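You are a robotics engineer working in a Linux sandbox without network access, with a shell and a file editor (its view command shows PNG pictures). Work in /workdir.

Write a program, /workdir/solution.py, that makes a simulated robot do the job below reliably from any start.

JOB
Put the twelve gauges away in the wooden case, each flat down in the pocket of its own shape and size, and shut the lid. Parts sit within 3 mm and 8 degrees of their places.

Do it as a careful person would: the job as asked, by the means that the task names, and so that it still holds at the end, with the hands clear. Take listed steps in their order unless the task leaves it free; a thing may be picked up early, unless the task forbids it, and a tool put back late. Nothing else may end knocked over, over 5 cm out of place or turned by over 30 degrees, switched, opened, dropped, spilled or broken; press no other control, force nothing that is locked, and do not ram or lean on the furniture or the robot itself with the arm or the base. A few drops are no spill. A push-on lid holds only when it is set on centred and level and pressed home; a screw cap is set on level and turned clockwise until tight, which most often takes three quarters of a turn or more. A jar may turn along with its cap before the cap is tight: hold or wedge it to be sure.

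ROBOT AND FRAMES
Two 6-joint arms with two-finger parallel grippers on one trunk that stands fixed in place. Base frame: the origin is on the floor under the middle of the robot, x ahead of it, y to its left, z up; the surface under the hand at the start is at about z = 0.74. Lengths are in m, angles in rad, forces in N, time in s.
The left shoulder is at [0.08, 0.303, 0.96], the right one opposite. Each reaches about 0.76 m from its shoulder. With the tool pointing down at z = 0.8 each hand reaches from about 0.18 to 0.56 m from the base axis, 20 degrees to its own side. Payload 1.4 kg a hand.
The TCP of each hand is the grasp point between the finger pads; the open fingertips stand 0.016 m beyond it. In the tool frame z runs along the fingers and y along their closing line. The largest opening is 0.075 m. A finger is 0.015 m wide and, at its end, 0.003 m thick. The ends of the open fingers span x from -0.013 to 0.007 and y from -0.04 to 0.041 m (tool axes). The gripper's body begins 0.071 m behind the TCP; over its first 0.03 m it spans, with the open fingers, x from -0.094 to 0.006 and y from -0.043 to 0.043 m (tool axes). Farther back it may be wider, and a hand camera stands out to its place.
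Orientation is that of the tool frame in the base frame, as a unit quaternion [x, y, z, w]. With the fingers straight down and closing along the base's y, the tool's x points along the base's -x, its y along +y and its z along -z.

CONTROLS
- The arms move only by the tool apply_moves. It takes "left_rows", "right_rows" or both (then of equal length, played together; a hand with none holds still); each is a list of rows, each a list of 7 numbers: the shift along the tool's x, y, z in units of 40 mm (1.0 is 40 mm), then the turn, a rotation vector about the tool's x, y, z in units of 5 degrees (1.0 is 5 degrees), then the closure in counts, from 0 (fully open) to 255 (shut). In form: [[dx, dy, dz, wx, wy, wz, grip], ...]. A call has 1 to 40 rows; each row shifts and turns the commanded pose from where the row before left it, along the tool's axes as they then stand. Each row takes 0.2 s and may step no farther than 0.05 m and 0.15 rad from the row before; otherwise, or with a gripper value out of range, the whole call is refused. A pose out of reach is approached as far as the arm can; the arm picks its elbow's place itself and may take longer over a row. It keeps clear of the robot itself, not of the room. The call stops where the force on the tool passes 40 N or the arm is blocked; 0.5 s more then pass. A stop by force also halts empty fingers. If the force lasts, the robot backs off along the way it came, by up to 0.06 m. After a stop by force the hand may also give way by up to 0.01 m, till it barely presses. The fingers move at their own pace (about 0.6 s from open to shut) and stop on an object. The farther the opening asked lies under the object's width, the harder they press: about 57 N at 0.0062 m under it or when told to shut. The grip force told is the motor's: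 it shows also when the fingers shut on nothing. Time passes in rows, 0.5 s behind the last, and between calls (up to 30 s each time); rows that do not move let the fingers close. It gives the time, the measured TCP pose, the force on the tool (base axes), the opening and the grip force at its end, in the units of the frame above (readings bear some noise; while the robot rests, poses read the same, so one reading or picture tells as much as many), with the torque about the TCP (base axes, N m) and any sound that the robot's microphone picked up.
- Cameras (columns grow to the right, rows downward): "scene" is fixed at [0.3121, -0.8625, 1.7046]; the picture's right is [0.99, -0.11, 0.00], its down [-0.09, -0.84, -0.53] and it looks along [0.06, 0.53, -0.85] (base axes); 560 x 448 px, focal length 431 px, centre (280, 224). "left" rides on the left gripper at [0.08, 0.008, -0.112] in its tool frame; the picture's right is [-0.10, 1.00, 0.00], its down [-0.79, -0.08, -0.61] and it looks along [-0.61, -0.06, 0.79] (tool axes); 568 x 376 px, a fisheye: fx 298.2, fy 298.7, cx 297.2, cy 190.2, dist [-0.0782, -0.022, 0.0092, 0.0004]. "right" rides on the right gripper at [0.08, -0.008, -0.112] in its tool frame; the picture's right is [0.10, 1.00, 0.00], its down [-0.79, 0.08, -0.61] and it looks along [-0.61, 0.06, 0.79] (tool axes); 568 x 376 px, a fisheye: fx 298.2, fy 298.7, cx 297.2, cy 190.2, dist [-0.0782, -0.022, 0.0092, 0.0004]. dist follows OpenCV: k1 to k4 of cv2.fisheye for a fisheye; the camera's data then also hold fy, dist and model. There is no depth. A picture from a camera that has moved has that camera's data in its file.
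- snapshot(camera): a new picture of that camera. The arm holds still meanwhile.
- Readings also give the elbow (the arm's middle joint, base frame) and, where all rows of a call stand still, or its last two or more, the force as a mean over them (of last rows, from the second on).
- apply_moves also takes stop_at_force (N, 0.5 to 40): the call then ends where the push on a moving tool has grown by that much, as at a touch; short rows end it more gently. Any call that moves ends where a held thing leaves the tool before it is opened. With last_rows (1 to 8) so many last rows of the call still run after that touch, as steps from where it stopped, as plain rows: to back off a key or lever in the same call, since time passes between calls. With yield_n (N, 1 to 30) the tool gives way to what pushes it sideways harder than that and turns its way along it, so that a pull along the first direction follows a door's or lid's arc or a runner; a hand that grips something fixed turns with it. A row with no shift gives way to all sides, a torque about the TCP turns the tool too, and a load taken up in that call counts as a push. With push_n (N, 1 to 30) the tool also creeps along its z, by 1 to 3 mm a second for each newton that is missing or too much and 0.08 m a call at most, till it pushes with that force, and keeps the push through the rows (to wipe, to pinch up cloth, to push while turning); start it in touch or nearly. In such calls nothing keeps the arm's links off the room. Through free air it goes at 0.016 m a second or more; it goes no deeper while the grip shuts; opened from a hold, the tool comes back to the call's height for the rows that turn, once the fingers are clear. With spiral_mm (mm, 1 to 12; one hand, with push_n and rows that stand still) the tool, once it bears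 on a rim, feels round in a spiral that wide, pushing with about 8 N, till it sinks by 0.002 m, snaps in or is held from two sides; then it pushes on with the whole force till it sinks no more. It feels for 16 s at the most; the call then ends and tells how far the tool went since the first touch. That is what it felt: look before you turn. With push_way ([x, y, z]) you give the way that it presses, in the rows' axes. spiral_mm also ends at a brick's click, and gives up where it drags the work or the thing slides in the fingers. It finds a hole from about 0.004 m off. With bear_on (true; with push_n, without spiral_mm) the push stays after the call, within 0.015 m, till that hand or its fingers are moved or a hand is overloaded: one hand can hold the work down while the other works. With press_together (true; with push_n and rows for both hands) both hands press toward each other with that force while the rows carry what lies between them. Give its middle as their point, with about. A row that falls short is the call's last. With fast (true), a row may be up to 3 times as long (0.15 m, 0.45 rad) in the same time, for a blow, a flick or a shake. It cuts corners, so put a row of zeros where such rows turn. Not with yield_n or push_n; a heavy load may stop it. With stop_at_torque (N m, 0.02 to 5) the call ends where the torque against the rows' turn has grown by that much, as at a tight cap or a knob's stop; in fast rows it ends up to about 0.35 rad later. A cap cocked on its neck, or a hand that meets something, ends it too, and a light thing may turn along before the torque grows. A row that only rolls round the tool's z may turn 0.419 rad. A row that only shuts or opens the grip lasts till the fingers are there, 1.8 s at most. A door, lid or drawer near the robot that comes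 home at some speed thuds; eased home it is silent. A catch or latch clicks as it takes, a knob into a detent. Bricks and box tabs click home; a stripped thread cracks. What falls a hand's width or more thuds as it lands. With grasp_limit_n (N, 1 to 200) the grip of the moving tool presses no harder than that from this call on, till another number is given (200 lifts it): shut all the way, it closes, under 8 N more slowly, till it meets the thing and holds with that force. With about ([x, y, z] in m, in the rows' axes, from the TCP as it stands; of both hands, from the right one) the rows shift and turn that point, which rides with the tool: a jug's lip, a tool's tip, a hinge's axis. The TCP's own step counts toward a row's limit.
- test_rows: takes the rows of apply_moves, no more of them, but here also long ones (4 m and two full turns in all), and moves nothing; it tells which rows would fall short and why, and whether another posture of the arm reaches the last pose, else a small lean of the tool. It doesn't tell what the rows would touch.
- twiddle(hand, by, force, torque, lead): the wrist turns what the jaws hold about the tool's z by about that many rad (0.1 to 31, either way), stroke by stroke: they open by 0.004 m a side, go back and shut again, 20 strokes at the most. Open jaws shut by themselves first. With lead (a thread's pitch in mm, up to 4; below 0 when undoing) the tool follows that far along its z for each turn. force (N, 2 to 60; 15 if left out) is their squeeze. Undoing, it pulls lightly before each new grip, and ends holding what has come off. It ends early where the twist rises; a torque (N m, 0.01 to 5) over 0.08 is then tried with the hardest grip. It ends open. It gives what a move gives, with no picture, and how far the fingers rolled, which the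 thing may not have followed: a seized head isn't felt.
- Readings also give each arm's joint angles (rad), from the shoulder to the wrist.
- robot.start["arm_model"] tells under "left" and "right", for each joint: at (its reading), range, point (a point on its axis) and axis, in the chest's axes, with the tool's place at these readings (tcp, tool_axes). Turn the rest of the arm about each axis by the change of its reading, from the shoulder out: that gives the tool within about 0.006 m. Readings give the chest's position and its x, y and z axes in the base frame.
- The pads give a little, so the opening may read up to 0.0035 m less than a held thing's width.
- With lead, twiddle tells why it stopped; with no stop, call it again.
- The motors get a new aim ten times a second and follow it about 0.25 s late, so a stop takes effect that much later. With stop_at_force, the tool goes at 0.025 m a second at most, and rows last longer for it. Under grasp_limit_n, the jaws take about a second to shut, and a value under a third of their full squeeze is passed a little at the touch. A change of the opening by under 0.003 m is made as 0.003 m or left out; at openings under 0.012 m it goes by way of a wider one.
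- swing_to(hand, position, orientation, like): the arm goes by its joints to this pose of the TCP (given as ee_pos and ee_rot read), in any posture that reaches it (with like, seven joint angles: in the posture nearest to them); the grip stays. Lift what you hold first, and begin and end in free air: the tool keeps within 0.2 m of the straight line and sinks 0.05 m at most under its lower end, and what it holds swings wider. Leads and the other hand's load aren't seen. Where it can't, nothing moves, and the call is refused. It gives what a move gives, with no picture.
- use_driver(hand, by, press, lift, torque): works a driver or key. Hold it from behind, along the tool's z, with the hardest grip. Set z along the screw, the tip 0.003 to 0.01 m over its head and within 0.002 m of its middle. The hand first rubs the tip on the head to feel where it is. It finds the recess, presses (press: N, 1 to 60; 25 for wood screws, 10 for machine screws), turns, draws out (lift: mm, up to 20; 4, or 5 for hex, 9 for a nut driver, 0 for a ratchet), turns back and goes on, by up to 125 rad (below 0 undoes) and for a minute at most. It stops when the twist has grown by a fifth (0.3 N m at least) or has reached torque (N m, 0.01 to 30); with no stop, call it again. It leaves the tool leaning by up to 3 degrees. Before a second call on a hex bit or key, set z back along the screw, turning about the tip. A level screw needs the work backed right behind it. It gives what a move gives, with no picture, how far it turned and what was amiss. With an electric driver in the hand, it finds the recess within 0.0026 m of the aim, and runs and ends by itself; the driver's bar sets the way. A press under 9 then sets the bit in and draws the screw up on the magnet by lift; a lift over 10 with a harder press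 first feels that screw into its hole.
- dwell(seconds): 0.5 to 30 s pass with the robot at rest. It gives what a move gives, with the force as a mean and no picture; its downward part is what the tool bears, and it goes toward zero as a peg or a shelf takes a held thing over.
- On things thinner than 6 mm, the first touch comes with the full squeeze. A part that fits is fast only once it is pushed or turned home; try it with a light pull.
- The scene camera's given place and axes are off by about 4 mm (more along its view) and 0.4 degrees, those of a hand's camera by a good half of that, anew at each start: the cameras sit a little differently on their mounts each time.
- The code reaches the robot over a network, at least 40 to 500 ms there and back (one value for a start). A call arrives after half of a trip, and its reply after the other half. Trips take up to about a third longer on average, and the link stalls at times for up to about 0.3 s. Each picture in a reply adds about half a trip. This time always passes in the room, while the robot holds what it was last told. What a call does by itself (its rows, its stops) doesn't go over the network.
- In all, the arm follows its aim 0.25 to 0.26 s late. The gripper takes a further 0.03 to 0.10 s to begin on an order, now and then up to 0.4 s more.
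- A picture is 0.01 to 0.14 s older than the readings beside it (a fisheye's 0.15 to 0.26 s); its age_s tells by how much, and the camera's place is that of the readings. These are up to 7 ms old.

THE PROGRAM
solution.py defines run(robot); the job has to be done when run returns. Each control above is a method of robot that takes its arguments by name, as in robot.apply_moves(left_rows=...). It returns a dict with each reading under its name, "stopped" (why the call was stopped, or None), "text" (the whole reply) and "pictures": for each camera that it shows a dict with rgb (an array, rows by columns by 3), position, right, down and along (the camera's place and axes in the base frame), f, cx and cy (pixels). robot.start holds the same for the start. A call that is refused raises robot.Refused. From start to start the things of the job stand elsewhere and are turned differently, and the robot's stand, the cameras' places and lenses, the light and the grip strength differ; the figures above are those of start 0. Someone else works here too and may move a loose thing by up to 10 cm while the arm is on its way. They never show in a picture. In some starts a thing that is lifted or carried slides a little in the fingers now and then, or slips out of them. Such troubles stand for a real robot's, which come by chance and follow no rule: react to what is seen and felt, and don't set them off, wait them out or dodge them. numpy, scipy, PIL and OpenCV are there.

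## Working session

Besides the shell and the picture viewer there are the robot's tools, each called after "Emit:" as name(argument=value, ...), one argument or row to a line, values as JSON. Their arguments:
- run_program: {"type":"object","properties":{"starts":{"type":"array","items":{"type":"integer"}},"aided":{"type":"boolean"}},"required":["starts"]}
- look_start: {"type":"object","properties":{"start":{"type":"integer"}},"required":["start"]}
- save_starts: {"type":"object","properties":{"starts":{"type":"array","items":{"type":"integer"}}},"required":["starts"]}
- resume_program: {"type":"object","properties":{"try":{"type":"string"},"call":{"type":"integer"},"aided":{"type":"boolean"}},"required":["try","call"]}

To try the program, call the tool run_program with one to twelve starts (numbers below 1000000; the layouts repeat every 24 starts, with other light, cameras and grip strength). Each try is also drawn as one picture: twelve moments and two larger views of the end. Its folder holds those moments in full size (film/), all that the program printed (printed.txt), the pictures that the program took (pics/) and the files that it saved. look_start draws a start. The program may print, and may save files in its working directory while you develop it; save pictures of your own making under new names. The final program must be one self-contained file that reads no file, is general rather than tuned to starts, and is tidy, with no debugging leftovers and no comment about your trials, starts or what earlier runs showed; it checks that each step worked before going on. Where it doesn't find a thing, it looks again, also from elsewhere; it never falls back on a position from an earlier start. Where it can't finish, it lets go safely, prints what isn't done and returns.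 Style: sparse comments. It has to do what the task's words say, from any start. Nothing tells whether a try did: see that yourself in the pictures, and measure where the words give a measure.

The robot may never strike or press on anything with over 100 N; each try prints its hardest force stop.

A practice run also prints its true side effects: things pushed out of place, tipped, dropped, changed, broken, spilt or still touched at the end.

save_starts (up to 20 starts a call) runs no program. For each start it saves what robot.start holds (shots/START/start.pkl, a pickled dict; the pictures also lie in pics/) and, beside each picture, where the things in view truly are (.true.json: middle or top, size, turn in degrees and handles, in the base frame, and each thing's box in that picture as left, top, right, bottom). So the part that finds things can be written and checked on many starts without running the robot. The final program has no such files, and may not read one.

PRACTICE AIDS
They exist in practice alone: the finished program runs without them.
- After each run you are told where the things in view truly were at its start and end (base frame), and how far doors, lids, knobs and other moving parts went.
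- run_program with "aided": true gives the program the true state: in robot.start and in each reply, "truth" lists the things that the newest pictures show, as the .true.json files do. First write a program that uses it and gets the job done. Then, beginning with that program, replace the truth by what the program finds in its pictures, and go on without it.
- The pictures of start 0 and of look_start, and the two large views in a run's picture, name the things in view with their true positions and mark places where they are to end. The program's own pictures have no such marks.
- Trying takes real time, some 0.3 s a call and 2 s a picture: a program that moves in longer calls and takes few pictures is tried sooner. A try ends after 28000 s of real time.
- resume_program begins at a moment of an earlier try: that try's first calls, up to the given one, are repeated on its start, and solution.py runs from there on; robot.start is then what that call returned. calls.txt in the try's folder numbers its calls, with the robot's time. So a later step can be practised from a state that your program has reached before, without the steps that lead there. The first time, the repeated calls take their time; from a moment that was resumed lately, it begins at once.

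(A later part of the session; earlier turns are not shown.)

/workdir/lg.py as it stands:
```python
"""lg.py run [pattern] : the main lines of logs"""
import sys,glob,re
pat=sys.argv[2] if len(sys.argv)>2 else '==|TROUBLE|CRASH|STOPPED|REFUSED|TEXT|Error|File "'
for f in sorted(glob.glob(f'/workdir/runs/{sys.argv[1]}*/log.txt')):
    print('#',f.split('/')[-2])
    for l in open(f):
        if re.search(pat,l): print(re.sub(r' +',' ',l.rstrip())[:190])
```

Emit:
run_program(
  starts=[2,5,0,3,21,19,14,22],
  aided=true,
)

```text
start 2: the program ran to its end; ended at 1496 s after 698 calls; force stops 0; side effects: none; picture: runs/015_start2/film.png
truly, at the start (base frame, m): gauge case middle [0.575, -0.075, 0.756], turned -171.0 degrees; long gauge block middle [0.326, -0.007, 0.752], turned 119.0 degrees; medium gauge block middle [0.394, -0.381, 0.752], turned 61.0 degrees; short gauge block middle [0.365, 0.097, 0.752], turned 157.0 degrees; vee block middle [0.365, -0.259, 0.754], turned -147.0 degrees; large ring gauge middle [0.483, -0.266, 0.752], turned -101.0 degrees; medium ring gauge middle [0.314, 0.315, 0.752], turned 52.0 degrees; small ring gauge middle [0.451, -0.557, 0.752], turned 95.0 degrees; hexagon gauge middle [0.278, 0.212, 0.752], turned 106.0 degrees; angle gauge middle [0.324, -0.09, 0.752], turned 75.0 degrees; large master sphere middle [0.558, 0.322, 0.761], turned 140.0 degrees; medium master sphere middle [0.42, 0.376, 0.757], turned 36.0 degrees; small master sphere middle [0.665, 0.114, 0.754], turned 130.0 degrees; sphere rest middle [0.48, 0.216, 0.746], turned -90.0 degrees; gauge case lid middle [0.6, -0.244, 0.863], turned to 112.0 degrees (shut 0.0, open 112.0)
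truly, at the end (base frame, m): gauge case middle [0.568, -0.069, 0.756], turned -174.0 degrees; long gauge block middle [0.668, 0.011, 0.772], turned 6.0 degrees; medium gauge block middle [0.583, 0.002, 0.772], turned 6.0 degrees; short gauge block middle [0.517, -0.006, 0.772], turned -173.0 degrees; vee block middle [0.446, -0.017, 0.774], turned 6.0 degrees; large ring gauge middle [0.678, -0.052, 0.772], turned -140.0 degrees; medium ring gauge middle [0.594, -0.061, 0.772], turned -13.0 degrees; small ring gauge middle [0.522, -0.069, 0.772], turned 179.0 degrees; hexagon gauge middle [0.452, -0.08, 0.772], turned -175.0 degrees; angle gauge middle [0.459, -0.146, 0.772], turned -174.0 degrees; large master sphere middle [0.688, -0.124, 0.78], turned 78.0 degrees; medium master sphere middle [0.612, -0.132, 0.778], turned 3.0 degrees; small master sphere middle [0.54, -0.14, 0.776], turned 105.0 degrees; sphere rest middle [0.48, 0.216, 0.746], turned -90.0 degrees
truly, parts that move: gauge case lid turns from 0 (shut) to 112 (open) degrees: 112 at the start, -0 to 112 on the way, -0 at the end
All twelve gauges are in their pockets and the lid is shut.

start 5: the program ran to its end; ended at 1658 s after 698 calls; force stops 0; side effects: none; picture: runs/015_start5/film.png
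truly, at the start (base frame, m): gauge case middle [0.569, 0.0, 0.756], turned -8.0 degrees; long gauge block middle [0.27, 0.262, 0.752], turned 102.0 degrees; medium gauge block middle [0.317, -0.305, 0.752], turned 84.0 degrees; short gauge block middle [0.375, 0.336, 0.752], turned 43.0 degrees; vee block middle [0.309, 0.048, 0.754], turned 21.0 degrees; large ring gauge middle [0.516, -0.223, 0.752], turned -56.0 degrees; medium ring gauge middle [0.308, 0.437, 0.752], turned -41.0 degrees; small ring gauge middle [0.539, -0.303, 0.752], turned 117.0 degrees; hexagon gauge middle [0.399, 0.194, 0.752], turned -93.0 degrees; angle gauge middle [0.292, -0.071, 0.752], turned 49.0 degrees; large master sphere middle [0.657, 0.24, 0.773], turned 123.0 degrees; medium master sphere middle [0.539, 0.423, 0.757], turned 91.0 degrees; small master sphere middle [0.551, 0.335, 0.754], turned 40.0 degrees; gauge case lid middle [0.594, 0.169, 0.863], turned to 112.0 degrees (shut 0.0, open 112.0); sphere rest middle [0.637, 0.236, 0.746], turned -82.0 degrees
truly, at the end (base frame, m): gauge case middle [0.569, 0.0, 0.756], turned -8.0 degrees; long gauge block middle [0.452, -0.052, 0.772], turned 172.0 degrees; medium gauge block middle [0.537, -0.064, 0.772], turned 172.0 degrees; short gauge block middle [0.603, -0.075, 0.772], turned 172.0 degrees; vee block middle [0.674, -0.081, 0.774], turned -8.0 degrees; large ring gauge middle [0.458, 0.011, 0.772], turned -49.0 degrees; medium ring gauge middle [0.542, -0.001, 0.772], turned -125.0 degrees; small ring gauge middle [0.614, -0.012, 0.772], turned 143.0 degrees; hexagon gauge middle [0.683, -0.018, 0.772], turned -68.0 degrees; angle gauge middle [0.693, 0.048, 0.772], turned -8.0 degrees; large master sphere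 middle [0.468, 0.084, 0.78], turned 130.0 degrees; medium master sphere middle [0.544, 0.071, 0.778], turned -53.0 degrees; small master sphere middle [0.615, 0.062, 0.776], turned -81.0 degrees
truly, parts that move: gauge case lid turns from 0 (shut) to 112 (open) degrees: 112 at the start, -0 to 112 on the way, -0 at the end
All twelve gauges are in their pockets and the lid is shut.

start 0: the program ran to its end; ended at 1213 s after 527 calls; force stops 0; side effects: none; picture: runs/015_start0/film.png
truly, at the start (base frame, m): gauge case middle [0.394, -0.385, 0.756], turned 161.0 degrees; long gauge block middle [0.415, -0.064, 0.752], turned -124.0 degrees; medium gauge block middle [0.12, -0.607, 0.752], turned 128.0 degrees; short gauge block middle [0.56, 0.006, 0.752], turned -168.0 degrees; vee block middle [0.108, -0.5, 0.754], turned -165.0 degrees; large ring gauge middle [0.198, -0.547, 0.752], turned -127.0 degrees; medium ring gauge middle [0.524, -0.091, 0.752], turned -133.0 degrees; small ring gauge middle [0.245, -0.63, 0.752], turned -146.0 degrees; hexagon gauge middle [0.48, -0.003, 0.752], turned 150.0 degrees; angle gauge middle [0.309, -0.696, 0.752], turned -56.0 degrees; large master sphere middle [0.708, -0.003, 0.761], turned -1.0 degrees; medium master sphere middle [0.51, -0.138, 0.757], turned -14.0 degrees; small master sphere middle [0.738, -0.181, 0.754], turned -3.0 degrees; gauge case lid middle [0.34, -0.548, 0.863], turned to 112.0 degrees (shut 0.0, open 112.0)
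truly, at the end (base frame, m): gauge case middle [0.395, -0.385, 0.756], turned 161.0 degrees; long gauge block middle [0.519, -0.355, 0.772], turned -19.0 degrees; medium gauge block middle [0.437, -0.328, 0.772], turned 161.0 degrees; short gauge block middle [0.374, -0.306, 0.772], turned 162.0 degrees; vee block middle [0.305, -0.288, 0.774], turned -19.0 degrees; large ring gauge middle [0.502, -0.416, 0.772], turned -147.0 degrees; medium ring gauge middle [0.421, -0.389, 0.772], turned 89.0 degrees; small ring gauge middle [0.353, -0.366, 0.772], turned -120.0 degrees; hexagon gauge middle [0.285, -0.348, 0.772], turned 42.0 degrees; angle gauge middle [0.264, -0.411, 0.772], turned 161.0 degrees; large master sphere middle [0.48, -0.485, 0.78], turned -29.0 degrees; medium master sphere middle [0.408, -0.461, 0.778], turned -43.0 degrees; small master sphere middle [0.34, -0.439, 0.776], turned -85.0 degrees; gauge case lid middle [0.395, -0.385, 0.798], turned to -0.0 degrees (shut 0.0, open 112.0)
truly, parts that move: gauge case lid turns from 0 (shut) to 112 (open) degrees: 112 at the start, -0 to 112 on the way, -0 at the end
All twelve gauges are in their pockets and the lid is shut.

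start 3: the program ran to its end; ended at 1601 s after 680 calls; force stops 1, the hardest at 40 N; side effects: none; picture: runs/015_start3/film.png
truly, at the start (base frame, m): gauge case middle [0.352, -0.049, 0.756], turned -89.0 degrees; long gauge block middle [0.59, 0.149, 0.752], turned 25.0 degrees; medium gauge block middle [0.37, -0.3, 0.752], turned 118.0 degrees; short gauge block middle [0.403, 0.298, 0.752], turned -103.0 degrees; vee block middle [0.232, -0.315, 0.754], turned -23.0 degrees; large ring gauge middle [0.307, -0.45, 0.752], turned 23.0 degrees; medium ring gauge middle [0.244, 0.419, 0.752], turned -122.0 degrees; small ring gauge middle [0.405, -0.392, 0.752], turned 177.0 degrees; hexagon gauge middle [0.255, 0.233, 0.752], turned -79.0 degrees; angle gauge middle [0.533, -0.154, 0.752], turned -163.0 degrees; large master sphere middle [0.401, 0.207, 0.761], turned 21.0 degrees; medium master sphere middle [0.521, 0.08, 0.757], turned 104.0 degrees; small master sphere middle [0.522, 0.15, 0.754], turned 57.0 degrees; sphere rest middle [0.48, 0.266, 0.746], turned -90.0 degrees; gauge case lid middle [0.523, -0.046, 0.863], turned to 112.0 degrees (shut 0.0, open 112.0)
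truly, at the end (base frame, m): gauge case middle [0.352, -0.049, 0.756], turned -89.0 degrees; long gauge block middle [0.283, 0.058, 0.772], turned -89.0 degrees; medium gauge block middle [0.285, -0.027, 0.772], turned -89.0 degrees; short gauge block middle [0.285, -0.094, 0.772], turned -89.0 degrees; vee block middle [0.29, -0.166, 0.774], turned 91.0 degrees; large ring gauge middle [0.346, 0.064, 0.772], turned 38.0 degrees; medium ring gauge middle [0.347, -0.023, 0.772], turned 87.0 degrees; small ring gauge middle [0.348, -0.095, 0.772], turned -123.0 degrees; hexagon gauge middle [0.354, -0.164, 0.772], turned 31.0 degrees; angle gauge middle [0.42, -0.163, 0.772], turned -89.0 degrees; large master sphere middle [0.419, 0.064, 0.78], turned -69.0 degrees; medium master sphere middle [0.421, -0.013, 0.778], turned 11.0 degrees; small master sphere middle [0.421, -0.083, 0.776], turned -168.0 degrees; sphere rest middle [0.48, 0.266, 0.746], turned -90.0 degrees; gauge case lid middle [0.352, -0.049, 0.798], turned to -0.0 degrees (shut 0.0, open 112.0)
truly, parts that move: gauge case lid turns from 0 (shut) to 112 (open) degrees: 112 at the start, -0 to 112 on the way, -0 at the end
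All twelve gauges are in their pockets and the lid is shut.

start 21: the program ran to its end; ended at 1334 s after 666 calls; force stops 1, the hardest at 40 N; side effects: none; picture: runs/015_start21/film.png
truly, at the start (base frame, m): gauge case middle [0.634, -0.007, 0.756], turned 175.0 degrees; long gauge block middle [0.393, 0.223, 0.752], turned 4.0 degrees; medium gauge block middle [0.53, -0.173, 0.752], turned 145.0 degrees; short gauge block middle [0.393, 0.291, 0.752], turned 15.0 degrees; vee block middle [0.456, -0.346, 0.754], turned -52.0 degrees; large ring gauge middle [0.605, -0.339, 0.752], turned -177.0 degrees; medium ring gauge middle [0.547, 0.431, 0.752], turned -99.0 degrees; small ring gauge middle [0.329, -0.271, 0.752], turned -161.0 degrees; hexagon gauge middle [0.337, 0.362, 0.752], turned -177.0 degrees; angle gauge middle [0.332, -0.154, 0.752], turned -23.0 degrees; large master sphere middle [0.48, 0.315, 0.761], turned 97.0 degrees; medium master sphere middle [0.473, 0.392, 0.757], turned -25.0 degrees; small master sphere middle [0.334, 0.155, 0.754], turned -37.0 degrees; sphere rest middle [0.58, 0.266, 0.746], turned -90.0 degrees; gauge case lid middle [0.618, -0.177, 0.863], turned to 112.0 degrees (shut 0.0, open 112.0)
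truly, at the end (base frame, m): gauge case middle [0.595, 0.018, 0.756], turned -179.0 degrees; long gauge block middle [0.701, 0.089, 0.772], turned 1.0 degrees; medium gauge block middle [0.615, 0.087, 0.772], turned -179.0 degrees; short gauge block middle [0.548, 0.085, 0.772], turned -179.0 degrees; vee block middle [0.477, 0.08, 0.774], turned 1.0 degrees; large ring gauge middle [0.706, 0.026, 0.772], turned -128.0 degrees; medium ring gauge middle [0.62, 0.024, 0.772], turned -159.0 degrees; small ring gauge middle [0.549, 0.022, 0.772], turned 20.0 degrees; hexagon gauge middle [0.479, 0.016, 0.772], turned 1.0 degrees; angle gauge middle [0.48, -0.051, 0.772], turned -179.0 degrees; large master sphere middle [0.708, -0.047, 0.78], turned 54.0 degrees; medium master sphere middle [0.632, -0.05, 0.778], turned -93.0 degrees; small master sphere middle [0.561, -0.05, 0.776], turned 142.0 degrees; sphere rest middle [0.58, 0.266, 0.746], turned -90.0 degrees
truly, parts that move: gauge case lid turns from 0 (shut) to 112 (open) degrees: 112 at the start, -0 to 112 on the way, -0 at the end
Not done: the case is not back in its place

start 19: the program ran to its end; ended at 1900 s after 835 calls; force stops 0; side effects: g hexagon is still touched; picture: runs/015_start19/film.png
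truly, at the start (base frame, m): gauge case middle [0.638, -0.336, 0.756], turned 96.0 degrees; long gauge block middle [0.335, 0.094, 0.752], turned -91.0 degrees; medium gauge block middle [0.532, -0.611, 0.752], turned 103.0 degrees; short gauge block middle [0.397, 0.056, 0.752], turned -38.0 degrees; vee block middle [0.363, -0.26, 0.754], turned 36.0 degrees; large ring gauge middle [0.455, -0.461, 0.752], turned -83.0 degrees; medium ring gauge middle [0.46, -0.051, 0.752], turned -77.0 degrees; small ring gauge middle [0.369, -0.694, 0.752], turned -89.0 degrees; hexagon gauge middle [0.352, -0.13, 0.752], turned -128.0 degrees; angle gauge middle [0.393, -0.587, 0.752], turned -142.0 degrees; large master sphere middle [0.533, 0.143, 0.761], turned 13.0 degrees; medium master sphere middle [0.713, 0.049, 0.757], turned 134.0 degrees; small master sphere middle [0.436, 0.145, 0.754], turned -115.0 degrees; gauge case lid middle [0.468, -0.353, 0.863], turned to 112.0 degrees (shut 0.0, open 112.0); display unit middle [0.467, 0.562, 0.762], turned -94.0 degrees; test ball middle [0.541, 0.562, 0.764], turned -90.0 degrees
truly, at the end (base frame, m): gauge case middle [0.638, -0.336, 0.756], turned 96.0 degrees; long gauge block middle [0.717, -0.436, 0.772], turned -84.0 degrees; medium gauge block middle [0.707, -0.351, 0.772], turned 96.0 degrees; short gauge block middle [0.7, -0.284, 0.772], turned -84.0 degrees; vee block middle [0.351, 0.238, 0.754], turned 139.0 degrees; large ring gauge middle [0.654, -0.446, 0.772], turned 8.0 degrees; medium ring gauge middle [0.645, -0.361, 0.772], turned -128.0 degrees; small ring gauge middle [0.639, -0.289, 0.772], turned -36.0 degrees; hexagon gauge middle [0.624, -0.221, 0.788], turned -24.0 degrees; angle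 gauge middle [0.56, -0.227, 0.772], turned 96.0 degrees; large master sphere middle [0.581, -0.455, 0.78], turned 49.0 degrees; medium master sphere middle [0.575, -0.379, 0.778], turned 156.0 degrees; small master sphere middle [0.565, -0.307, 0.776], turned -74.0 degrees; gauge case lid middle [0.468, -0.353, 0.863], turned to 112.0 degrees (shut 0.0, open 112.0); sphere rest middle [0.58, 0.016, 0.746], turned -90.0 degrees; display unit middle [0.467, 0.562, 0.762], turned -94.0 degrees
truly, parts that move: gauge case lid turns from 0 (shut) to 112 (open) degrees: 112 at the start, 47.3 to 112 on the way, 112 at the end
CRASH 10

start 14: the program ran to its end; ended at 1478 s after 644 calls; force stops 0; side effects: none; picture: runs/015_start14/film.png
truly, at the start (base frame, m): gauge case middle [0.485, -0.11, 0.756], turned -171.0 degrees; long gauge block middle [0.302, 0.36, 0.752], turned 29.0 degrees; medium gauge block middle [0.295, -0.298, 0.752], turned -143.0 degrees; short gauge block middle [0.173, 0.191, 0.752], turned -158.0 degrees; vee block middle [0.205, -0.249, 0.754], turned 162.0 degrees; large ring gauge middle [0.249, -0.463, 0.752], turned 81.0 degrees; medium ring gauge middle [0.341, 0.276, 0.752], turned 177.0 degrees; small ring gauge middle [0.3, -0.378, 0.752], turned -28.0 degrees; hexagon gauge middle [0.246, 0.277, 0.752], turned 44.0 degrees; angle gauge middle [0.372, -0.29, 0.752], turned 34.0 degrees; large master sphere middle [0.44, 0.402, 0.761], turned 91.0 degrees; medium master sphere middle [0.23, 0.116, 0.757], turned -77.0 degrees; small master sphere middle [0.49, 0.096, 0.754], turned 82.0 degrees; gauge case lid middle [0.512, -0.279, 0.863], turned to 112.0 degrees (shut 0.0, open 112.0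); sphere rest middle [0.43, 0.266, 0.746], turned -90.0 degrees
truly, at the end (base frame, m): gauge case middle [0.48, -0.123, 0.756], turned -166.0 degrees; long gauge block middle [0.568, -0.031, 0.772], turned -166.0 degrees; medium gauge block middle [0.485, -0.051, 0.772], turned 14.0 degrees; short gauge block middle [0.42, -0.067, 0.772], turned 14.0 degrees; vee block middle [0.352, -0.088, 0.774], turned -166.0 degrees; large ring gauge middle [0.587, -0.091, 0.772], turned 95.0 degrees; medium ring gauge middle [0.503, -0.111, 0.772], turned -4.0 degrees; small ring gauge middle [0.434, -0.128, 0.772], turned -15.0 degrees; hexagon gauge middle [0.367, -0.15, 0.772], turned -47.0 degrees; angle gauge middle [0.383, -0.214, 0.772], turned -166.0 degrees; large master sphere middle [0.605, -0.162, 0.78], turned -64.0 degrees; medium master sphere middle [0.532, -0.181, 0.778], turned -19.0 degrees; small master sphere middle [0.461, -0.198, 0.776], turned 101.0 degrees; sphere rest middle [0.43, 0.266, 0.746], turned -90.0 degrees; gauge case lid middle [0.48, -0.122, 0.798], turned to -0.0 degrees (shut 0.0, open 112.0)
truly, parts that move: gauge case lid turns from 0 (shut) to 112 (open) degrees: 112 at the start, -0 to 112 on the way, -0 at the end
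All twelve gauges are in their pockets and the lid is shut.

start 22: the program ran to its end; ended at 1375 s after 660 calls; force stops 0; side effects: none; picture: runs/015_start22/film.png
truly, at the start (base frame, m): gauge case middle [0.419, -0.117, 0.756], turned -90.0 degrees; long gauge block middle [0.246, 0.057, 0.752], turned -23.0 degrees; medium gauge block middle [0.619, -0.219, 0.752], turned 92.0 degrees; short gauge block middle [0.652, -0.019, 0.752], turned 93.0 degrees; vee block middle [0.31, -0.454, 0.754], turned 73.0 degrees; large ring gauge middle [0.251, -0.339, 0.752], turned 137.0 degrees; medium ring gauge middle [0.229, 0.209, 0.752], turned -107.0 degrees; small ring gauge middle [0.27, -0.526, 0.752], turned -34.0 degrees; hexagon gauge middle [0.338, 0.345, 0.752], turned -96.0 degrees; angle gauge middle [0.252, -0.244, 0.752], turned -132.0 degrees; large master sphere middle [0.316, 0.254, 0.761], turned 150.0 degrees; medium master sphere middle [0.353, 0.168, 0.757], turned -112.0 degrees; small master sphere middle [0.401, 0.237, 0.754], turned -114.0 degrees; sphere rest middle [0.48, 0.216, 0.746], turned -90.0 degrees; gauge case lid middle [0.59, -0.117, 0.863], turned to 112.0 degrees (shut 0.0, open 112.0)
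truly, at the end (base frame, m): gauge case middle [0.421, -0.114, 0.756], turned -91.0 degrees; long gauge block middle [0.355, -0.005, 0.772], turned -92.0 degrees; medium gauge block middle [0.354, -0.09, 0.772], turned -92.0 degrees; short gauge block middle [0.352, -0.157, 0.772], turned 88.0 degrees; vee block middle [0.354, -0.229, 0.774], turned 89.0 degrees; large ring gauge middle [0.419, -0.002, 0.772], turned -75.0 degrees; medium ring gauge middle [0.417, -0.088, 0.772], turned -18.0 degrees; small ring gauge middle [0.415, -0.161, 0.772], turned 34.0 degrees; hexagon gauge middle [0.418, -0.23, 0.772], turned -152.0 degrees; angle gauge middle [0.485, -0.231, 0.772], turned -91.0 degrees; large master sphere middle [0.491, -0.003, 0.78], turned 30.0 degrees; medium master sphere middle [0.491, -0.08, 0.778], turned -51.0 degrees; small master sphere middle [0.489, -0.152, 0.776], turned -64.0 degrees; sphere rest middle [0.48, 0.216, 0.746], turned -90.0 degrees; gauge case lid middle [0.42, -0.114, 0.798], turned to -0.0 degrees (shut 0.0, open 112.0)
truly, parts that move: gauge case lid turns from 0 (shut) to 112 (open) degrees: 112 at the start, -0 to 112 on the way, -0 at the end
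All twelve gauges are in their pockets and the lid is shut.
```

```bash
cd /workdir && awk 'NR%6==0' mon.txt; cp -r src src_ctx6a; python3 lg.py 015 'TROUBLE|STOPPED|CRASH|REFUSED|TEXT|== seek|turn over' | cut -c1-200
```

```text
# 015_start0
 657.2 TROUBLE the small ring gauge is not where it was @<lambda>>stow>transfer>pick>take
 740.0 TROUBLE the hand does not get to its place @<lambda>>stow>transfer>pick>take>close_in
 797.4 STOPPED call 345 stopped in row 14 (right hand): the held thing left the tool; the commanded pose is now the measured one
 798.4 TROUBLE stopped in row 14 (right hand): the held thing left the tool; the comm @<lambda>>stow>transfer>insert>seek_pocket>lower>approach>send
 805.2 == seek hexagon gauge False
 814.7 == seek hexagon gauge (np.float64(1.0), array([-1.2, -0.7, -2. ]))
# 015_start14
 536.8 TROUBLE the hand does not get to its place @<lambda>>stow>transfer>pick>take>close_in
 583.7 TROUBLE the hand does not get to its place @<lambda>>stow>transfer>pick>take>close_in
1262.2 TROUBLE the hand does not get to its place @<lambda>>stow>transfer>pick>take>close_in
# 015_start19
 624.1 TROUBLE the short gauge block does not go into its pocket @<lambda>>stow>transfer>insert
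 791.5 TROUBLE the vee block is not where it was @<lambda>>stow>transfer>pick>take
 826.4 STOPPED call 344 stopped in row 7 (right hand): the held thing left the tool; the commanded pose is now the measured one
 827.4 TROUBLE stopped in row 7 (right hand): the held thing left the tool; the comma @<lambda>>stow>transfer>insert>carry_to>go>travel>follow>send
 833.4 == seek vee block (np.float64(0.0), array([-6.1, -1.5, -0. ]))
 833.4 == turn over vee block [0. 1. 0.] [-1. -0. -0.] 29 18 0.6869019282896205
 864.1 TROUBLE the hand does not get to its place @<lambda>>stow>transfer>turn_over>take>close_in
 867.8 == turn over vee block [0. 1. 0.] [-1. -0. -0.] 19 17 0.6726724518503219
 908.2 == seek vee block (np.float64(1.0), array([2.2, 2. , 0. ]))
1033.7 TROUBLE the small ring gauge is not where it was @<lambda>>stow>transfer>pick>take
1275.0 TROUBLE the hexagon gauge does not go into its pocket @<lambda>>stow>transfer>insert
1415.4 TROUBLE the hexagon gauge does not go into its pocket @<lambda>>stow>transfer>insert
1533.9 TROUBLE the hand does not get to its place @<lambda>>stow>transfer>pick>take>close_in
1806.5 STOPPED call 792 stopped in row 7 (right hand): the held thing left the tool; the commanded pose is now the measured one
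1807.5 TROUBLE stopped in row 7 (right hand): the held thing left the tool; the comma @<lambda>>stow>transfer>pick>take>follow>send
1811.8 == seek hexagon gauge (np.float64(1.0), array([ 2. , -1.9, -0. ]))
1900.3 CRASH Traceback (most recent call last):
# 015_start2
 462.5 STOPPED call 201 stopped in row 8 (left hand): the arm was blocked; the commanded pose is now the measured one
 470.7 TROUBLE stopped in row 8 (left hand): the arm was blocked; the commanded pose @prepare>stroke>drag>follow>send
 603.3 TROUBLE the large ring gauge is not to be seen @<lambda>>stow>transfer>pick>take
 608.9 == seek large ring gauge (np.float64(1.0), array([-2.2, 2. , 0. ]))
 692.3 STOPPED call 303 stopped in row 6 (right hand): the arm was blocked; the commanded pose is now the measured one
 699.3 TROUBLE stopped in row 6 (right hand): the arm was blocked; the commanded pose @slide_home>stroke>drag>follow>send
1070.8 TROUBLE the hand does not get to its place @<lambda>>stow>transfer>pick>take>close_in
# 015_start21
 72.9 STOPPED call 18 stopped in row 22 (right hand): the force on the tool passed its limit at 40 N (the readings are from after the stop); the commanded pose is now the measured one
 80.4 TROUBLE stopped in row 22 (right hand): the force on the tool passed its limit @prepare>clear_the_way>swing>stroke>close_in>approach>send
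 274.4 STOPPED call 106 stopped in row 7 (left hand): the arm was blocked; the commanded pose is now the measured one
 280.6 TROUBLE stopped in row 7 (left hand): the arm was blocked; the commanded pose @prepare>stroke>drag>follow>send
 349.2 TEXT right hand out of reach, approached as far as the arm can: row 1 (row 1: the arm is stretched; short by 0.0 m and 0.052 rad)
 350.0 TROUBLE out of reach @<lambda>>stow>transfer>insert>let_go>jaws>send
 385.2 TROUBLE the large ring gauge is not where it was @<lambda>>stow>transfer>pick>take
 647.4 STOPPED call 296 stopped in row 4 (left hand): the arm was blocked; the commanded pose is now the measured one
 654.7 TROUBLE stopped in row 4 (left hand): the arm was blocked; the commanded pose @slide_home>stroke>drag>follow>send
 680.0 STOPPED call 316 stopped in row 10 (left hand): the arm was blocked; the commanded pose is now the measured one
 687.2 TROUBLE stopped in row 10 (left hand): the arm was blocked; the commanded pose @slide_home>stroke>drag>follow>send
 710.0 STOPPED call 336 stopped in row 8 (left hand): the arm was blocked; the commanded pose is now the measured one
 716.2 TROUBLE stopped in row 8 (left hand): the arm was blocked; the commanded pose @slide_home>stroke>drag>follow>send
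 735.8 STOPPED call 354 stopped in row 5 (left hand): the arm was blocked; the commanded pose is now the measured one
 743.1 TROUBLE stopped in row 5 (left hand): the arm was blocked; the commanded pose @slide_home>stroke>drag>follow>send
 762.9 STOPPED call 373 stopped in row 6 (left hand): the arm was blocked; the commanded pose is now the measured one
 769.0 TROUBLE stopped in row 6 (left hand): the arm was blocked; the commanded pose @slide_home>stroke>drag>follow>send
 829.0 TROUBLE the short gauge block is turned another way @<lambda>>stow>transfer>pick>take
1326.6 TEXT heard: thud
# 015_start22
 315.1 TEXT right hand out of reach, approached as far as the arm can: row 5 (row 5: the arm would meet the robot's body; short by 0.003 m and 0.0 rad)
 323.2 TROUBLE out of reach @prepare>stroke>drag>follow>send
 366.6 TEXT heard: thud
 558.5 STOPPED call 241 stopped in row 5 (right hand): the arm was blocked; the commanded pose is now the measured one
 565.2 TROUBLE stopped in row 5 (right hand): the arm was blocked; the commanded pose @slide_home>stroke>drag>follow>send
1360.5 STOPPED call 650 stopped in row 22 (right hand): the held thing left the tool; the commanded pose is now the measured one
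1360.5 TEXT heard: thud
1370.5 TROUBLE stopped in row 22 (right hand): the held thing left the tool; the comm @<lambda>>swing>stroke>lead>follow>send
# 015_start3
 122.3 TROUBLE the hand does not get to its place @prepare>clear_the_way>swing>stroke>close_in
 277.2 TROUBLE the hand does not get to its place @prepare>clear_the_way>transfer>pick>take>close_in
 299.3 TROUBLE the long gauge block is not where it was @prepare>clear_the_way>transfer>pick>take
 415.5 TROUBLE the hand does not get to its place @prepare>clear_the_way>swing>stroke>close_in
 624.5 TROUBLE the angle gauge does not go into its pocket @<lambda>>stow>transfer>insert
 973.3 STOPPED call 397 stopped in row 7 (left hand): the held thing left the tool; the commanded pose is now the measured one
 974.3 TROUBLE stopped in row 7 (left hand): the held thing left the tool; the comman @<lambda>>stow>transfer>pick>take>follow>send
 979.6 == seek long gauge block (np.float64(1.0), array([ 3.2, -2.6, 0. ]))
1512.1 STOPPED call 643 stopped in row 4 (right hand): the force on the tool passed its limit at 40 N (the readings are from after the stop); the commanded pose is now the measured one
1523.0 TROUBLE stopped in row 4 (right hand): the force on the tool passed its limit @<lambda>>swing>stroke>close_in>approach>send
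1581.7 TEXT heard: thud
# 015_start5
 300.4 TROUBLE the hexagon gauge does not go into its pocket @<lambda>>stow>transfer>insert
1103.5 TROUBLE the medium gauge block does not go into its pocket @<lambda>>stow>transfer>insert
1157.8 STOPPED call 478 stopped in row 7 (right hand): the held thing left the tool; the commanded pose is now the measured one
1158.9 TROUBLE stopped in row 7 (right hand): the held thing left the tool; the comma @<lambda>>stow>transfer>pick>take>follow>send
1164.6 == seek medium gauge block (np.float64(1.0), array([-0.5, 1.2, 0. ]))
1445.5 TROUBLE the medium gauge block is turned another way @<lambda>>stow>transfer>pick>takeawk: fatal: cannot open file `mon.txt' for reading: No such file or directory
```

```bash
cd /workdir && for s in 21 2; do echo "# $s"; grep -E "slide|drag|moved" runs/015_start$s/log.txt | grep -v TROUBLE | tr -s ' ' | cut -c1-150; done
```

```text
# 21
 235.2 == slide left [116. -93. -2.8] 6 13 expect [123.9 -24.3 403.5] goal [122.7 -24.1 399.3]
 253.4 drag [-6. -0.3 0. ] [-12. 0.4 -1.2] [ 8. -49.9 29.8] 0.0244
 256.0 drag [-8.6 -0.2 0. ] [-19.1 2.2 -1.9] [ 11.7 -76.3 35.9] 0.0244
 259.0 drag [-12.8 0.3 0. ] [-10.5 6.3 -3.3] [ 9.5 -54.7 7.6] 0.0244
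 261.6 drag [-15.1 1.7 0. ] [-4.8 6.4 -4.1] [ 9.3 -29.2 -5. ] 0.0244
 264.0 drag [-16.2 3.1 0. ] [ 0.8 4.1 -3.3] [ 6. -8.1 -7.3] 0.0244
 266.0 drag [-16. 4. 0.] [-0.4 2.6 -3.3] [ 4.1 -7. -3.5] 0.0244
 268.0 drag [-16.1 4.6 0. ] [-0.5 0.8 -3.6] [ 3.6 -7.8 0.4] 0.0244
 269.9 drag [-16.2 4.7 0. ] [-0.3 -0.8 -3.7] [ 1.8 -6.6 0.7] 0.0244
 271.9 drag [-16.3 4.6 0. ] [-0.3 -2.5 -3.8] [-1.1 -5.4 3.3] 0.0244
 622.9 == slide left [116. -93. -2.1] 13 11 expect [ -92.3 55.7 -317.7] goal [ -90.2 54.4 -310.5]
 640.4 drag [12. 0.8 0. ] [12.6 -3.6 2.2] [-28.5 42.1 -23.8] 0.0244
 643.0 drag [14.8 -0. 0. ] [23.8 -4. 2.5] [-38. 81.6 -43.7] 0.0244
 646.2 drag [20. -0.9 0. ] [ 14. -12.8 3.9] [-35.1 57.1 -9.3] 0.0244
 655.6 == slide left [152. -64. -3.5] 0 9 expect [ -77.2 44.2 -235.8] goal [ -74.5 42.6 -227.5]
 671.9 drag [12.1 0.4 0. ] [10.7 -3.9 1.5] [ 19.3 28.8 -32.9] 0.0264
 674.5 drag [14.4 -0.4 0. ] [21. -4.4 1.5] [ 38.4 43.3 -55.4] 0.0264
 677.5 drag [19. -1.4 0. ] [ 15.2 -10.7 1.5] [ 45.7 42.1 -42.5] 0.0264
 688.2 == slide left [116. -93. -2.1] 13 6 expect [ -49.2 32.5 -164.8] goal [ -46.3 30.5 -155. ]
 705.3 drag [11.9 -1.8 0. ] [13. -5. 2.1] [-24.9 41.2 -23.2] 0.0244
 707.9 drag [14.8 -2.9 0. ] [24.3 -7.2 2.3] [-32.7 87.6 -48.3] 0.0244
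 717.2 == slide left [ 45. -93. -1.2] 25 5 expect [ -40.9 27.6 -129.1] goal [ -42. 28.4 -132.8]
 731.5 drag [11.3 -4.2 0. ] [13.5 -5.4 2.7] [-23.2 44.8 -18.1] 0.024
 734.3 drag [14.3 -5.4 0. ] [24.4 -9.8 3. ] [-38.6 94.2 -36.6] 0.024
 744.1 == slide left [ 45. -93. -1.2] 25 5 expect [ -40.8 27.8 -125.7] goal [ -40.4 27.5 -124.4]
 758.4 drag [11.2 -4.4 0. ] [13. -5.8 2.8] [-20.9 44.7 -19.9] 0.024
 761.1 drag [14.1 -5.7 0. ] [ 23.6 -10. 3. ] [-37.8 91.5 -37.3] 0.024
# 2
 426.2 == slide left [152. -64. -2.8] 6 7 expect [ 64.4 19. 243.4] goal [ 65. 25.3 201.1]
 446.7 drag [-4.3 -4.2 0. ] [-9.1 -7.5 -0.6] [-5.9 4.1 39.9] 0.0262
 449.4 drag [-6.3 -5.9 0. ] [-12.5 -4.1 -0.9] [-18. -11.4 31.9] 0.0262
 452.3 drag [-9. -6.8 0. ] [-10.4 3.9 -0.8] [-18.4 -31.9 7.9] 0.0262
 454.8 drag [-11.3 -5.9 0. ] [-9.9 6.2 -1.3] [-20.7 -41.7 1.6] 0.0262
 457.4 drag [-13.5 -4.5 0. ] [-7.5 8.2 -1.6] [-18.1 -41.9 -4.5] 0.0262
 459.7 drag [-15.1 -2.7 0. ] [-7.2 6.1 -2.3] [-16.6 -37.9 -1.8] 0.0262
 660.2 == slide right [116. -93. -2.8] 6 6 expect [ -55.8 1.7 -242.5] goal [ -61.2 1.7 -263.2]
 676.5 drag [6.5 6. 0. ] [10.2 9.9 -0. ] [ 11.6 47.1 -30.1] 0.0241
 679.6 drag [8.7 8.2 0. ] [16.3 9. -0.1] [ 10.9 65.8 -33.9] 0.0241
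 682.7 drag [12.3 10.2 0. ] [ 9.5 -5.1 0.7] [-10.5 14.4 16.1] 0.0244
 685.2 drag [14.4 9.1 0. ] [ 1.5 -13.6 0.9] [-25.7 -21.6 45.1] 0.0246
 687.3 drag [14.7 6.1 0. ] [10.6 -5.4 0.9] [-10.2 22.4 11.5] 0.0244
 689.9 drag [17.1 4.9 0. ] [ 0.9 -9.4 1.1] [ -9.8 -12.3 43.6] 0.0244
```

```bash
cd /workdir && cat src/f_arm.py
```

```text
# ---------------------------------------------------------------- moving an arm

ROW_UNITS = np.repeat([0.04, np.radians(5)], 3)
ROW_GRAIN = np.repeat([0.0001, 0.001], 3)
FRICTION = np.array([0.006, 0.0075, 0.011, 0.0055, 0.0096, 0.007])
LOAD_FRICTION = np.array([0, 0.0015, 0, 0, 0, 0])
DROOP = np.array([0, 0.0004, 0.0006, 0, 0, 0])
STIFFNESS = np.array([80, 80, 80, 10, 10, 10])
RUN_UP = np.array([0.01, 0.015, 0.015, 0.02, 0.022, 0.02])
WRIST_LEAD = np.array([0, 0, 0, 1.0, 1.0, 1.0])
USUAL_TORQUE = gravity_torque(np.array([0, 0.7, 1.3, 0.9, 0, 0]))
MARGIN = 0.025


def joint_line(a, b, step=0.025):
    return np.linspace(a, b, int(np.max(np.abs(b - a) * [1, 1, 1, 0.6, 0.5, 0.3]) / step) + 2)


def between(marks, values, at):
    return np.stack([np.interp(at, marks, column) for column in values.T], -1)


def effort(side, a, b):
    reach = norm(forward(side, a)[..., :3, 3] - forward(side, b)[..., :3, 3])
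    return reach + 0.12 * norm(a - b)


def waypoints(side, ends, count):
    """Joint angles worth passing through: just off either end, raised above them, and at random between."""
    poses = forward(side, ends)
    exits = [move for d in (0.025, 0.05, 0.09, 0.15) for move in (up(d) @ poses, poses @ up(-d))]
    folded = np.array([PARKED[side], [0, -0.6, 1.7, 1.2, 0, 0], [0, -0.3, 1.3, 1.3, 0, 0], [0, 0.1, 0.9, 1.3, 0, 0]])
    lifted = [end + share * (folded - end) * [0, 1, 1, 1, 1, 0] for end in ends for share in (0.3, 0.6, 1)]
    mixed = ends[0] + RANDOM.uniform(-0.3, 1.3, (count, 1)).clip(0, 1) * (ends[1] - ends[0])
    mixed += RANDOM.random((count, 1)) ** 2 * (RANDOM.choice(folded, count) - mixed) * [0, 1, 1, 1, 1, 0]
    mixed += RANDOM.normal(0, 1, (count, 6)) * RANDOM.uniform(0.03, 0.4, (count, 1))
    return np.vstack([inverse(side, np.vstack(exits)), *lifted, mixed])


def find_path(space, limits, start, goal):
    """A short chain of free joint-space lines; the margin narrows only toward its two ends."""
    side, ends = space.side, np.array([start, goal])
    places, room = forward(side, ends)[:, :3, 3], np.minimum(space.headroom(ends), MARGIN)
    room = room - 0.3 * np.abs(room) - 0.0005

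    def free(a, b, margin):
        q = joint_line(a, b)
        away = np.maximum(norm(forward(side, q)[:, None, :3, 3] - places) - 0.02, 0)
        return np.all(space.headroom(q) >= np.minimum(margin, (room + 6 * margin * away).min(1)))

    if free(start, goal, MARGIN):
        return ends[1:]
    for count, margin in ((40, MARGIN), (150, MARGIN / 2), (300, MARGIN / 4)):
        nodes = np.clip(waypoints(side, ends, count), *limits)
        nodes = np.vstack([ends, nodes[space.headroom(nodes) > max(room.min(), 0.004)]])
        costs = effort(side, nodes[:, None], nodes[None]) + 0.03 + 6 * np.maximum(MARGIN - space.headroom(nodes), 0)
        checked = set()
        for _ in range(count + 100):
            before = dijkstra(costs, indices=0, return_predecessors=True)[1]
            if before[1] < 0:
                break
            chain = [1]
            while chain[0]:
                chain.insert(0, before[chain[0]])
            for a, b in sorted(zip(chain, chain[1:]), key=min):
                if (a, b) not in checked and not free(nodes[a], nodes[b], margin):
                    costs[:, [a, b]] += 0.15
                    costs[a, b] = costs[b, a] = np.inf
                    break
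                checked.add((a, b))
            else:
                return nodes[chain[1:]]
    raise Trouble("no free way for the arm")


class Arm:
    """Takes true joint angles and allows for reading errors, friction and the slow wrist."""

    def __init__(self, robot, name, belief):
        self.robot, self.name, self.side, self.belief = robot, name, SIDES[name], belief
        self.camera = name + " camera"
        self.note(robot.start)
        self.wanted, self.command = self.reading, forward(self.side, self.reading)
        self.asked_opening = self.opening

    def note(self, reply):
        T = shift(*reply[self.name + "_ee_pos"])
        T[:3, :3] = Rotation.from_quat(reply[self.name + "_ee_rot"]).as_matrix()
        self.belief.read(self.name, inverse(self.side, T))
        self.opening = reply[self.name + "_opening"]

    @property
    def reading(self):
        return self.belief.reading[self.name]

    @property
    def q(self):
        return self.belief.joints(self.name)

    @property
    def pose(self):
        return self.belief.pose(self.name)

    @property
    def aimed(self):
        """Where the last move should have ended, by what is known now."""
        return forward(self.side, self.q + self.wanted - self.reading)

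    @property
    def usual_error(self):
        value = self.belief.value
        return value[self.name, "offset"] + value[self.name, "sag"] * USUAL_TORQUE

    @property
    def limits(self):
        return JOINT_LOW + np.maximum(self.usual_error, -0.04), JOINT_HIGH + np.minimum(self.usual_error, 0.04)

    def reaches(self, q, slack=0.0):
        low, high = self.limits
        return np.all((q > low - slack) & (q < high + slack), -1)

    def solve(self, pose):
        """Joint angles for a pose; at the joints' limits the tool keeps its place and leans instead."""
        if np.ndim(pose) > 2:
            return np.array([self.solve(one) for one in pose])
        low, high = self.limits + np.outer([-1, 1], JOINT_SLACK)
        q = inverse(self.side, pose)
        if self.reaches(q, JOINT_SLACK):
            return q
        nearest = least_squares(lambda q: to_vector(inv(pose) @ forward(self.side, q)) * np.repeat([1000, 25], 3),
                                np.clip(q, low, high), bounds=(low, high), max_nfev=25)
        if norm(nearest.fun) > 6:
            raise Trouble("out of reach")
        return nearest.x

    def send(self, commands, **options):
        """Play commanded joint angles as rows, which the robot takes in steps of 0.1 mm."""
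        commands = np.vstack([inverse(self.side, self.command), np.clip(commands, *JOINT_STOPS)])
        poses = forward(self.side, commands)
        steps = to_vector(inv(poses[:-1]) @ poses[1:])
        counts = np.maximum(norm(steps[:, :3]) / 0.048, norm(steps[:, 3:]) / 0.144).astype(int) + 1
        rows, grip = [], round(np.clip(255 * (1 - self.asked_opening / WIDE), 0, 255))
        for pose in forward(self.side, between(np.r_[0, np.cumsum(counts)], commands, np.arange(counts.sum()) + 1)):
            step = np.round(to_vector(inv(self.command) @ pose) / ROW_GRAIN) * ROW_GRAIN
            self.command = self.command @ from_vector(step)
            rows.append([*(step / ROW_UNITS).tolist(), grip])
        for first in range(0, len(rows), 40):
            reply = self.robot.apply_moves(**{self.name + "_rows": rows[first:first + 40]}, **options)
            self.note(reply)
            if reply["stopped"] or "out of reach" in reply["text"]:
                self.hold_here()
                raise Trouble(reply["stopped"] or "out of reach")

    def settle(self):
        for _ in range(8):
            before = forward(self.side, self.reading)
            self.note(self.robot.dwell(seconds=0.5))
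            log('    settle', norm((forward(self.side, self.reading) - before)[:3, 3]).round(4) * 1e3)
            if norm((forward(self.side, self.reading) - before)[:3, 3]) < 0.0005:
                return

    def hold_here(self):
        """Let the arm rest where it is, which also makes its commanded pose known."""
        self.wanted = q = self.reading
        self.command, s = forward(self.side, q), -self.side
        like = [s * q[0], q[1], 0.0, q[2], q[3], s * q[4] + np.pi / 2, s * q[5]]
        with contextlib.suppress(self.robot.Refused):
            self.note(self.robot.swing_to(
                hand=self.name, position=self.command[:3, 3].tolist(), like=[float(angle) for angle in like],
                orientation=Rotation.from_matrix(self.command[:3, :3]).as_quat().tolist()))

    def commands(self, path, pace, rest=1):
        """Commands that take the arm along a path of joint angles, starting and ending gently."""
        dense = np.vstack([joint_line(a, b, 0.05) for a, b in zip(path, path[1:])])
        poses = forward(self.side, dense)
        steps = to_vector(inv(poses[:-1]) @ poses[1:])
        lengths = np.max([norm(steps[:, :3]) / 0.042, norm(steps[:, 3:]) / 0.125,
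                          np.abs(np.diff(dense, axis=0)).max(1) / 0.16], 0)
        marks = np.r_[0, np.cumsum(np.maximum(lengths / max(pace, 0.25), norm(steps[:, :3]) / 0.042 / pace) + 1e-9)]
        count = int(marks[-1] + min(marks[-1], 2.5)) + 1
        speeds = np.minimum(np.minimum(np.arange(count) + 1, 0.8 * (count - np.arange(count))), 3)
        rows = between(marks, dense, np.r_[0, np.cumsum(speeds)] * marks[-1] / speeds.sum())
        moves = np.diff(rows, axis=0)
        headings = [self.belief.heading[self.name]]
        for move in moves:
            headings.append(np.where(np.abs(move) > 0.0005 / count, np.sign(move), headings[-1]))
        headings = np.array(headings[1:])
        wanted = rows[1:] - self.belief.error(self.name, rows[1:] - self.q + self.reading, headings)
        torques = gravity_torque(wanted)
        commands = wanted + headings * (FRICTION + LOAD_FRICTION * np.abs(torques)) - DROOP * torques
        commands += self.belief.exerted(self.name, wanted) / STIFFNESS
        self.belief.heading[self.name], self.wanted = headings[-1], wanted[-1]
        return np.vstack([commands + WRIST_LEAD * moves] + [commands[-1]] * rest)

    def follow(self, path, pace=1.0):
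        self.send(self.commands([self.q, *path], pace))

    def slide(self, goal, pace=0.3):
        start = self.pose
        turn = to_vector(inv(start) @ goal) * [0, 0, 0, 1, 1, 1]
        self.follow(self.solve([shift(*(u * (goal - start)[:3, 3])) @ start @ from_vector(u * turn)
                                for u in np.arange(1, 7) / 6]), pace)

    def approach(self, goal, away, beyond=0.0, pace=0.03):
        """Come to a pose with a run-up on every joint, so that friction acts alike each time."""
        offsets = np.r_[1, 0.003 / norm(away), 0, -beyond / 2 / norm(away), -beyond / norm(away)]
        q = self.solve(shift(*np.outer(away, offsets)) @ goal)
        way = np.where(q[2] - q[1] < -1e-4, -1, 1)
        q[0] -= way * np.maximum(RUN_UP - way * (q[1] - q[0]), 0)
        lifted = self.solve(shift(*unit(away) * max(unit(away) @ (away + (goal - self.pose)[:3, 3]) - 0.006, 0)) @ self.pose)
        self.send(np.vstack([self.commands([self.q, lifted, q[0]], 0.25), self.commands(q, pace)]))

    def travel(self, space, goal, pace=1.0):
        self.follow(find_path(space, self.limits, self.q, goal), pace)

    def exert(self, force=(0, 0, 0)):
        self.belief.force[self.name] = np.array(force, float)

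    def jaws(self, opening, **options):
        self.asked_opening = min(opening, WIDE)
        self.send([inverse(self.side, self.command)] * 2, **options)
```

```bash
cd /workdir && cat t32.py; cat src/c_belief.py | sed -n 1,70p
```

```text
from dv import *
def calls(run):
    f=open(f'runs/{run}/calls.pkl','rb');o=[]
    while True:
        try:o.append(pickle.load(f))
        except EOFError:return o
if __name__=='__main__':
  run,a,b,h=sys.argv[1:5]
  for n,(k,kw,r) in enumerate(calls(run)):
    if 't' in r and float(a)<=r['t']<=float(b) and k in('apply_moves','swing_to'): print(n,r['t'],k[:2],len(kw.get(h+'_rows',[])),(np.array(r[h+'_ee_pos'])*1e3).round().astype(int),np.round(r[h+'_force']).astype(int),r[h+'_opening'],(r['stopped'] or '')[:20])
# ---------------------------------------------------------------- estimation

# Mean and spread, in mrad, of the terms by which a joint's true angle differs from its reading.
JOINT_ERRORS = {
    "offset": ((0, 0, 0, 0, 0, 0), (15, 10, 25, 40, 35, 25)),
    "sag": ((0, 1, 4.5, 8, 18, 20), (1, 0.7, 3, 4, 10, 10)),
    "backlash": ((-2.6, -1.1, -1, -1, -1, -1.4), (0.7, 0.7, 0.7, 0.7, 0.7, 0.7)),
    "ripple": ((0, 0, 0, 0, 0, 0), (3.5, 4, 5, 5, 4, 5)),
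}
LINK_MASSES = ((1.47, (0, 0, 0.132)), (0.98, (0, 0, 0.126)), (0.87, (0, 0, 0.064)), (0.7, (-0.04, 0, -0.09)))


def adjoint(T):
    R = T[:3, :3]
    return np.block([[R, np.cross(T[:3, 3], R.T).T], [np.zeros((3, 3)), R]])


def gravity_torque(q):
    frames = links(1, q[..., None, :] + 1e-5 * np.eye(7, 6))
    energy = sum(mass * frame[..., 2, :] @ (*at, 1) for (mass, at), frame in zip(LINK_MASSES, frames))
    return 9.81e5 * (energy[..., 6:] - energy[..., :6])


def on_table(position, turn, height=0.0):
    return np.array([position, position, height, 0, 0, turn])


class Belief:
    """Kalman filter over the poses of things and cameras and the reading errors of the joints."""

    def __init__(self):
        self.slot, self.value, self.parent = {}, {}, {}
        self.reading, self.heading, self.force = {}, {}, {}
        self.P = np.zeros((0, 0))
        for hand in SIDES:
            self.heading[hand], self.force[hand] = np.zeros(6), np.zeros(3)
            for term, (mean, spread) in JOINT_ERRORS.items():
                self.put((hand, term), np.array(mean) / 1000, np.array(spread) / 1000)

    def put(self, name, value, spread, parent=None):
        if name not in self.slot:
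            self.slot[name] = slice(len(self.P), len(self.P) + 6)
            self.P = np.pad(self.P, (0, 6))
        self.value[name], self.parent[name] = value, parent
        self.P[self.slot[name]] = self.P[:, self.slot[name]] = 0
        self.loosen(name, spread)

    def loosen(self, name, spread):
        self.P[self.slot[name], self.slot[name]] += np.diag(np.square(spread)) if np.ndim(spread) == 1 else spread

    def read(self, hand, q):
        step = np.abs(q - self.reading.get(hand, q))
        self.reading[hand] = q
        kept = np.exp(-step / 0.4 - np.minimum(5 * step, 0.03))
        slot = self.slot[hand, "ripple"]
        self.value[hand, "ripple"] *= kept
        self.P[slot] *= kept[:, None]
        self.P[:, slot] *= kept
        self.loosen((hand, "ripple"), np.sqrt(1 - kept ** 2) * JOINT_ERRORS["ripple"][1] / 1000)

    def exerted(self, hand, q):
        """Joint torques that go into the force which the tool is meant to exert."""
        work = forward(SIDES[hand], q[..., None, :] + 1e-5 * np.eye(7, 6))[..., :3, 3] @ self.force[hand]
        return 1e5 * (work[..., :6] - work[..., 6:])

    def factors(self, hand, q, heading):
        return {"offset": 1, "sag": gravity_torque(q) - self.exerted(hand, q), "backlash": heading, "ripple": 1}

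    def error(self, hand, q, heading=0):
        return sum(self.value[hand, term] * factor for term, factor in self.factors(hand, q, heading).items())
```

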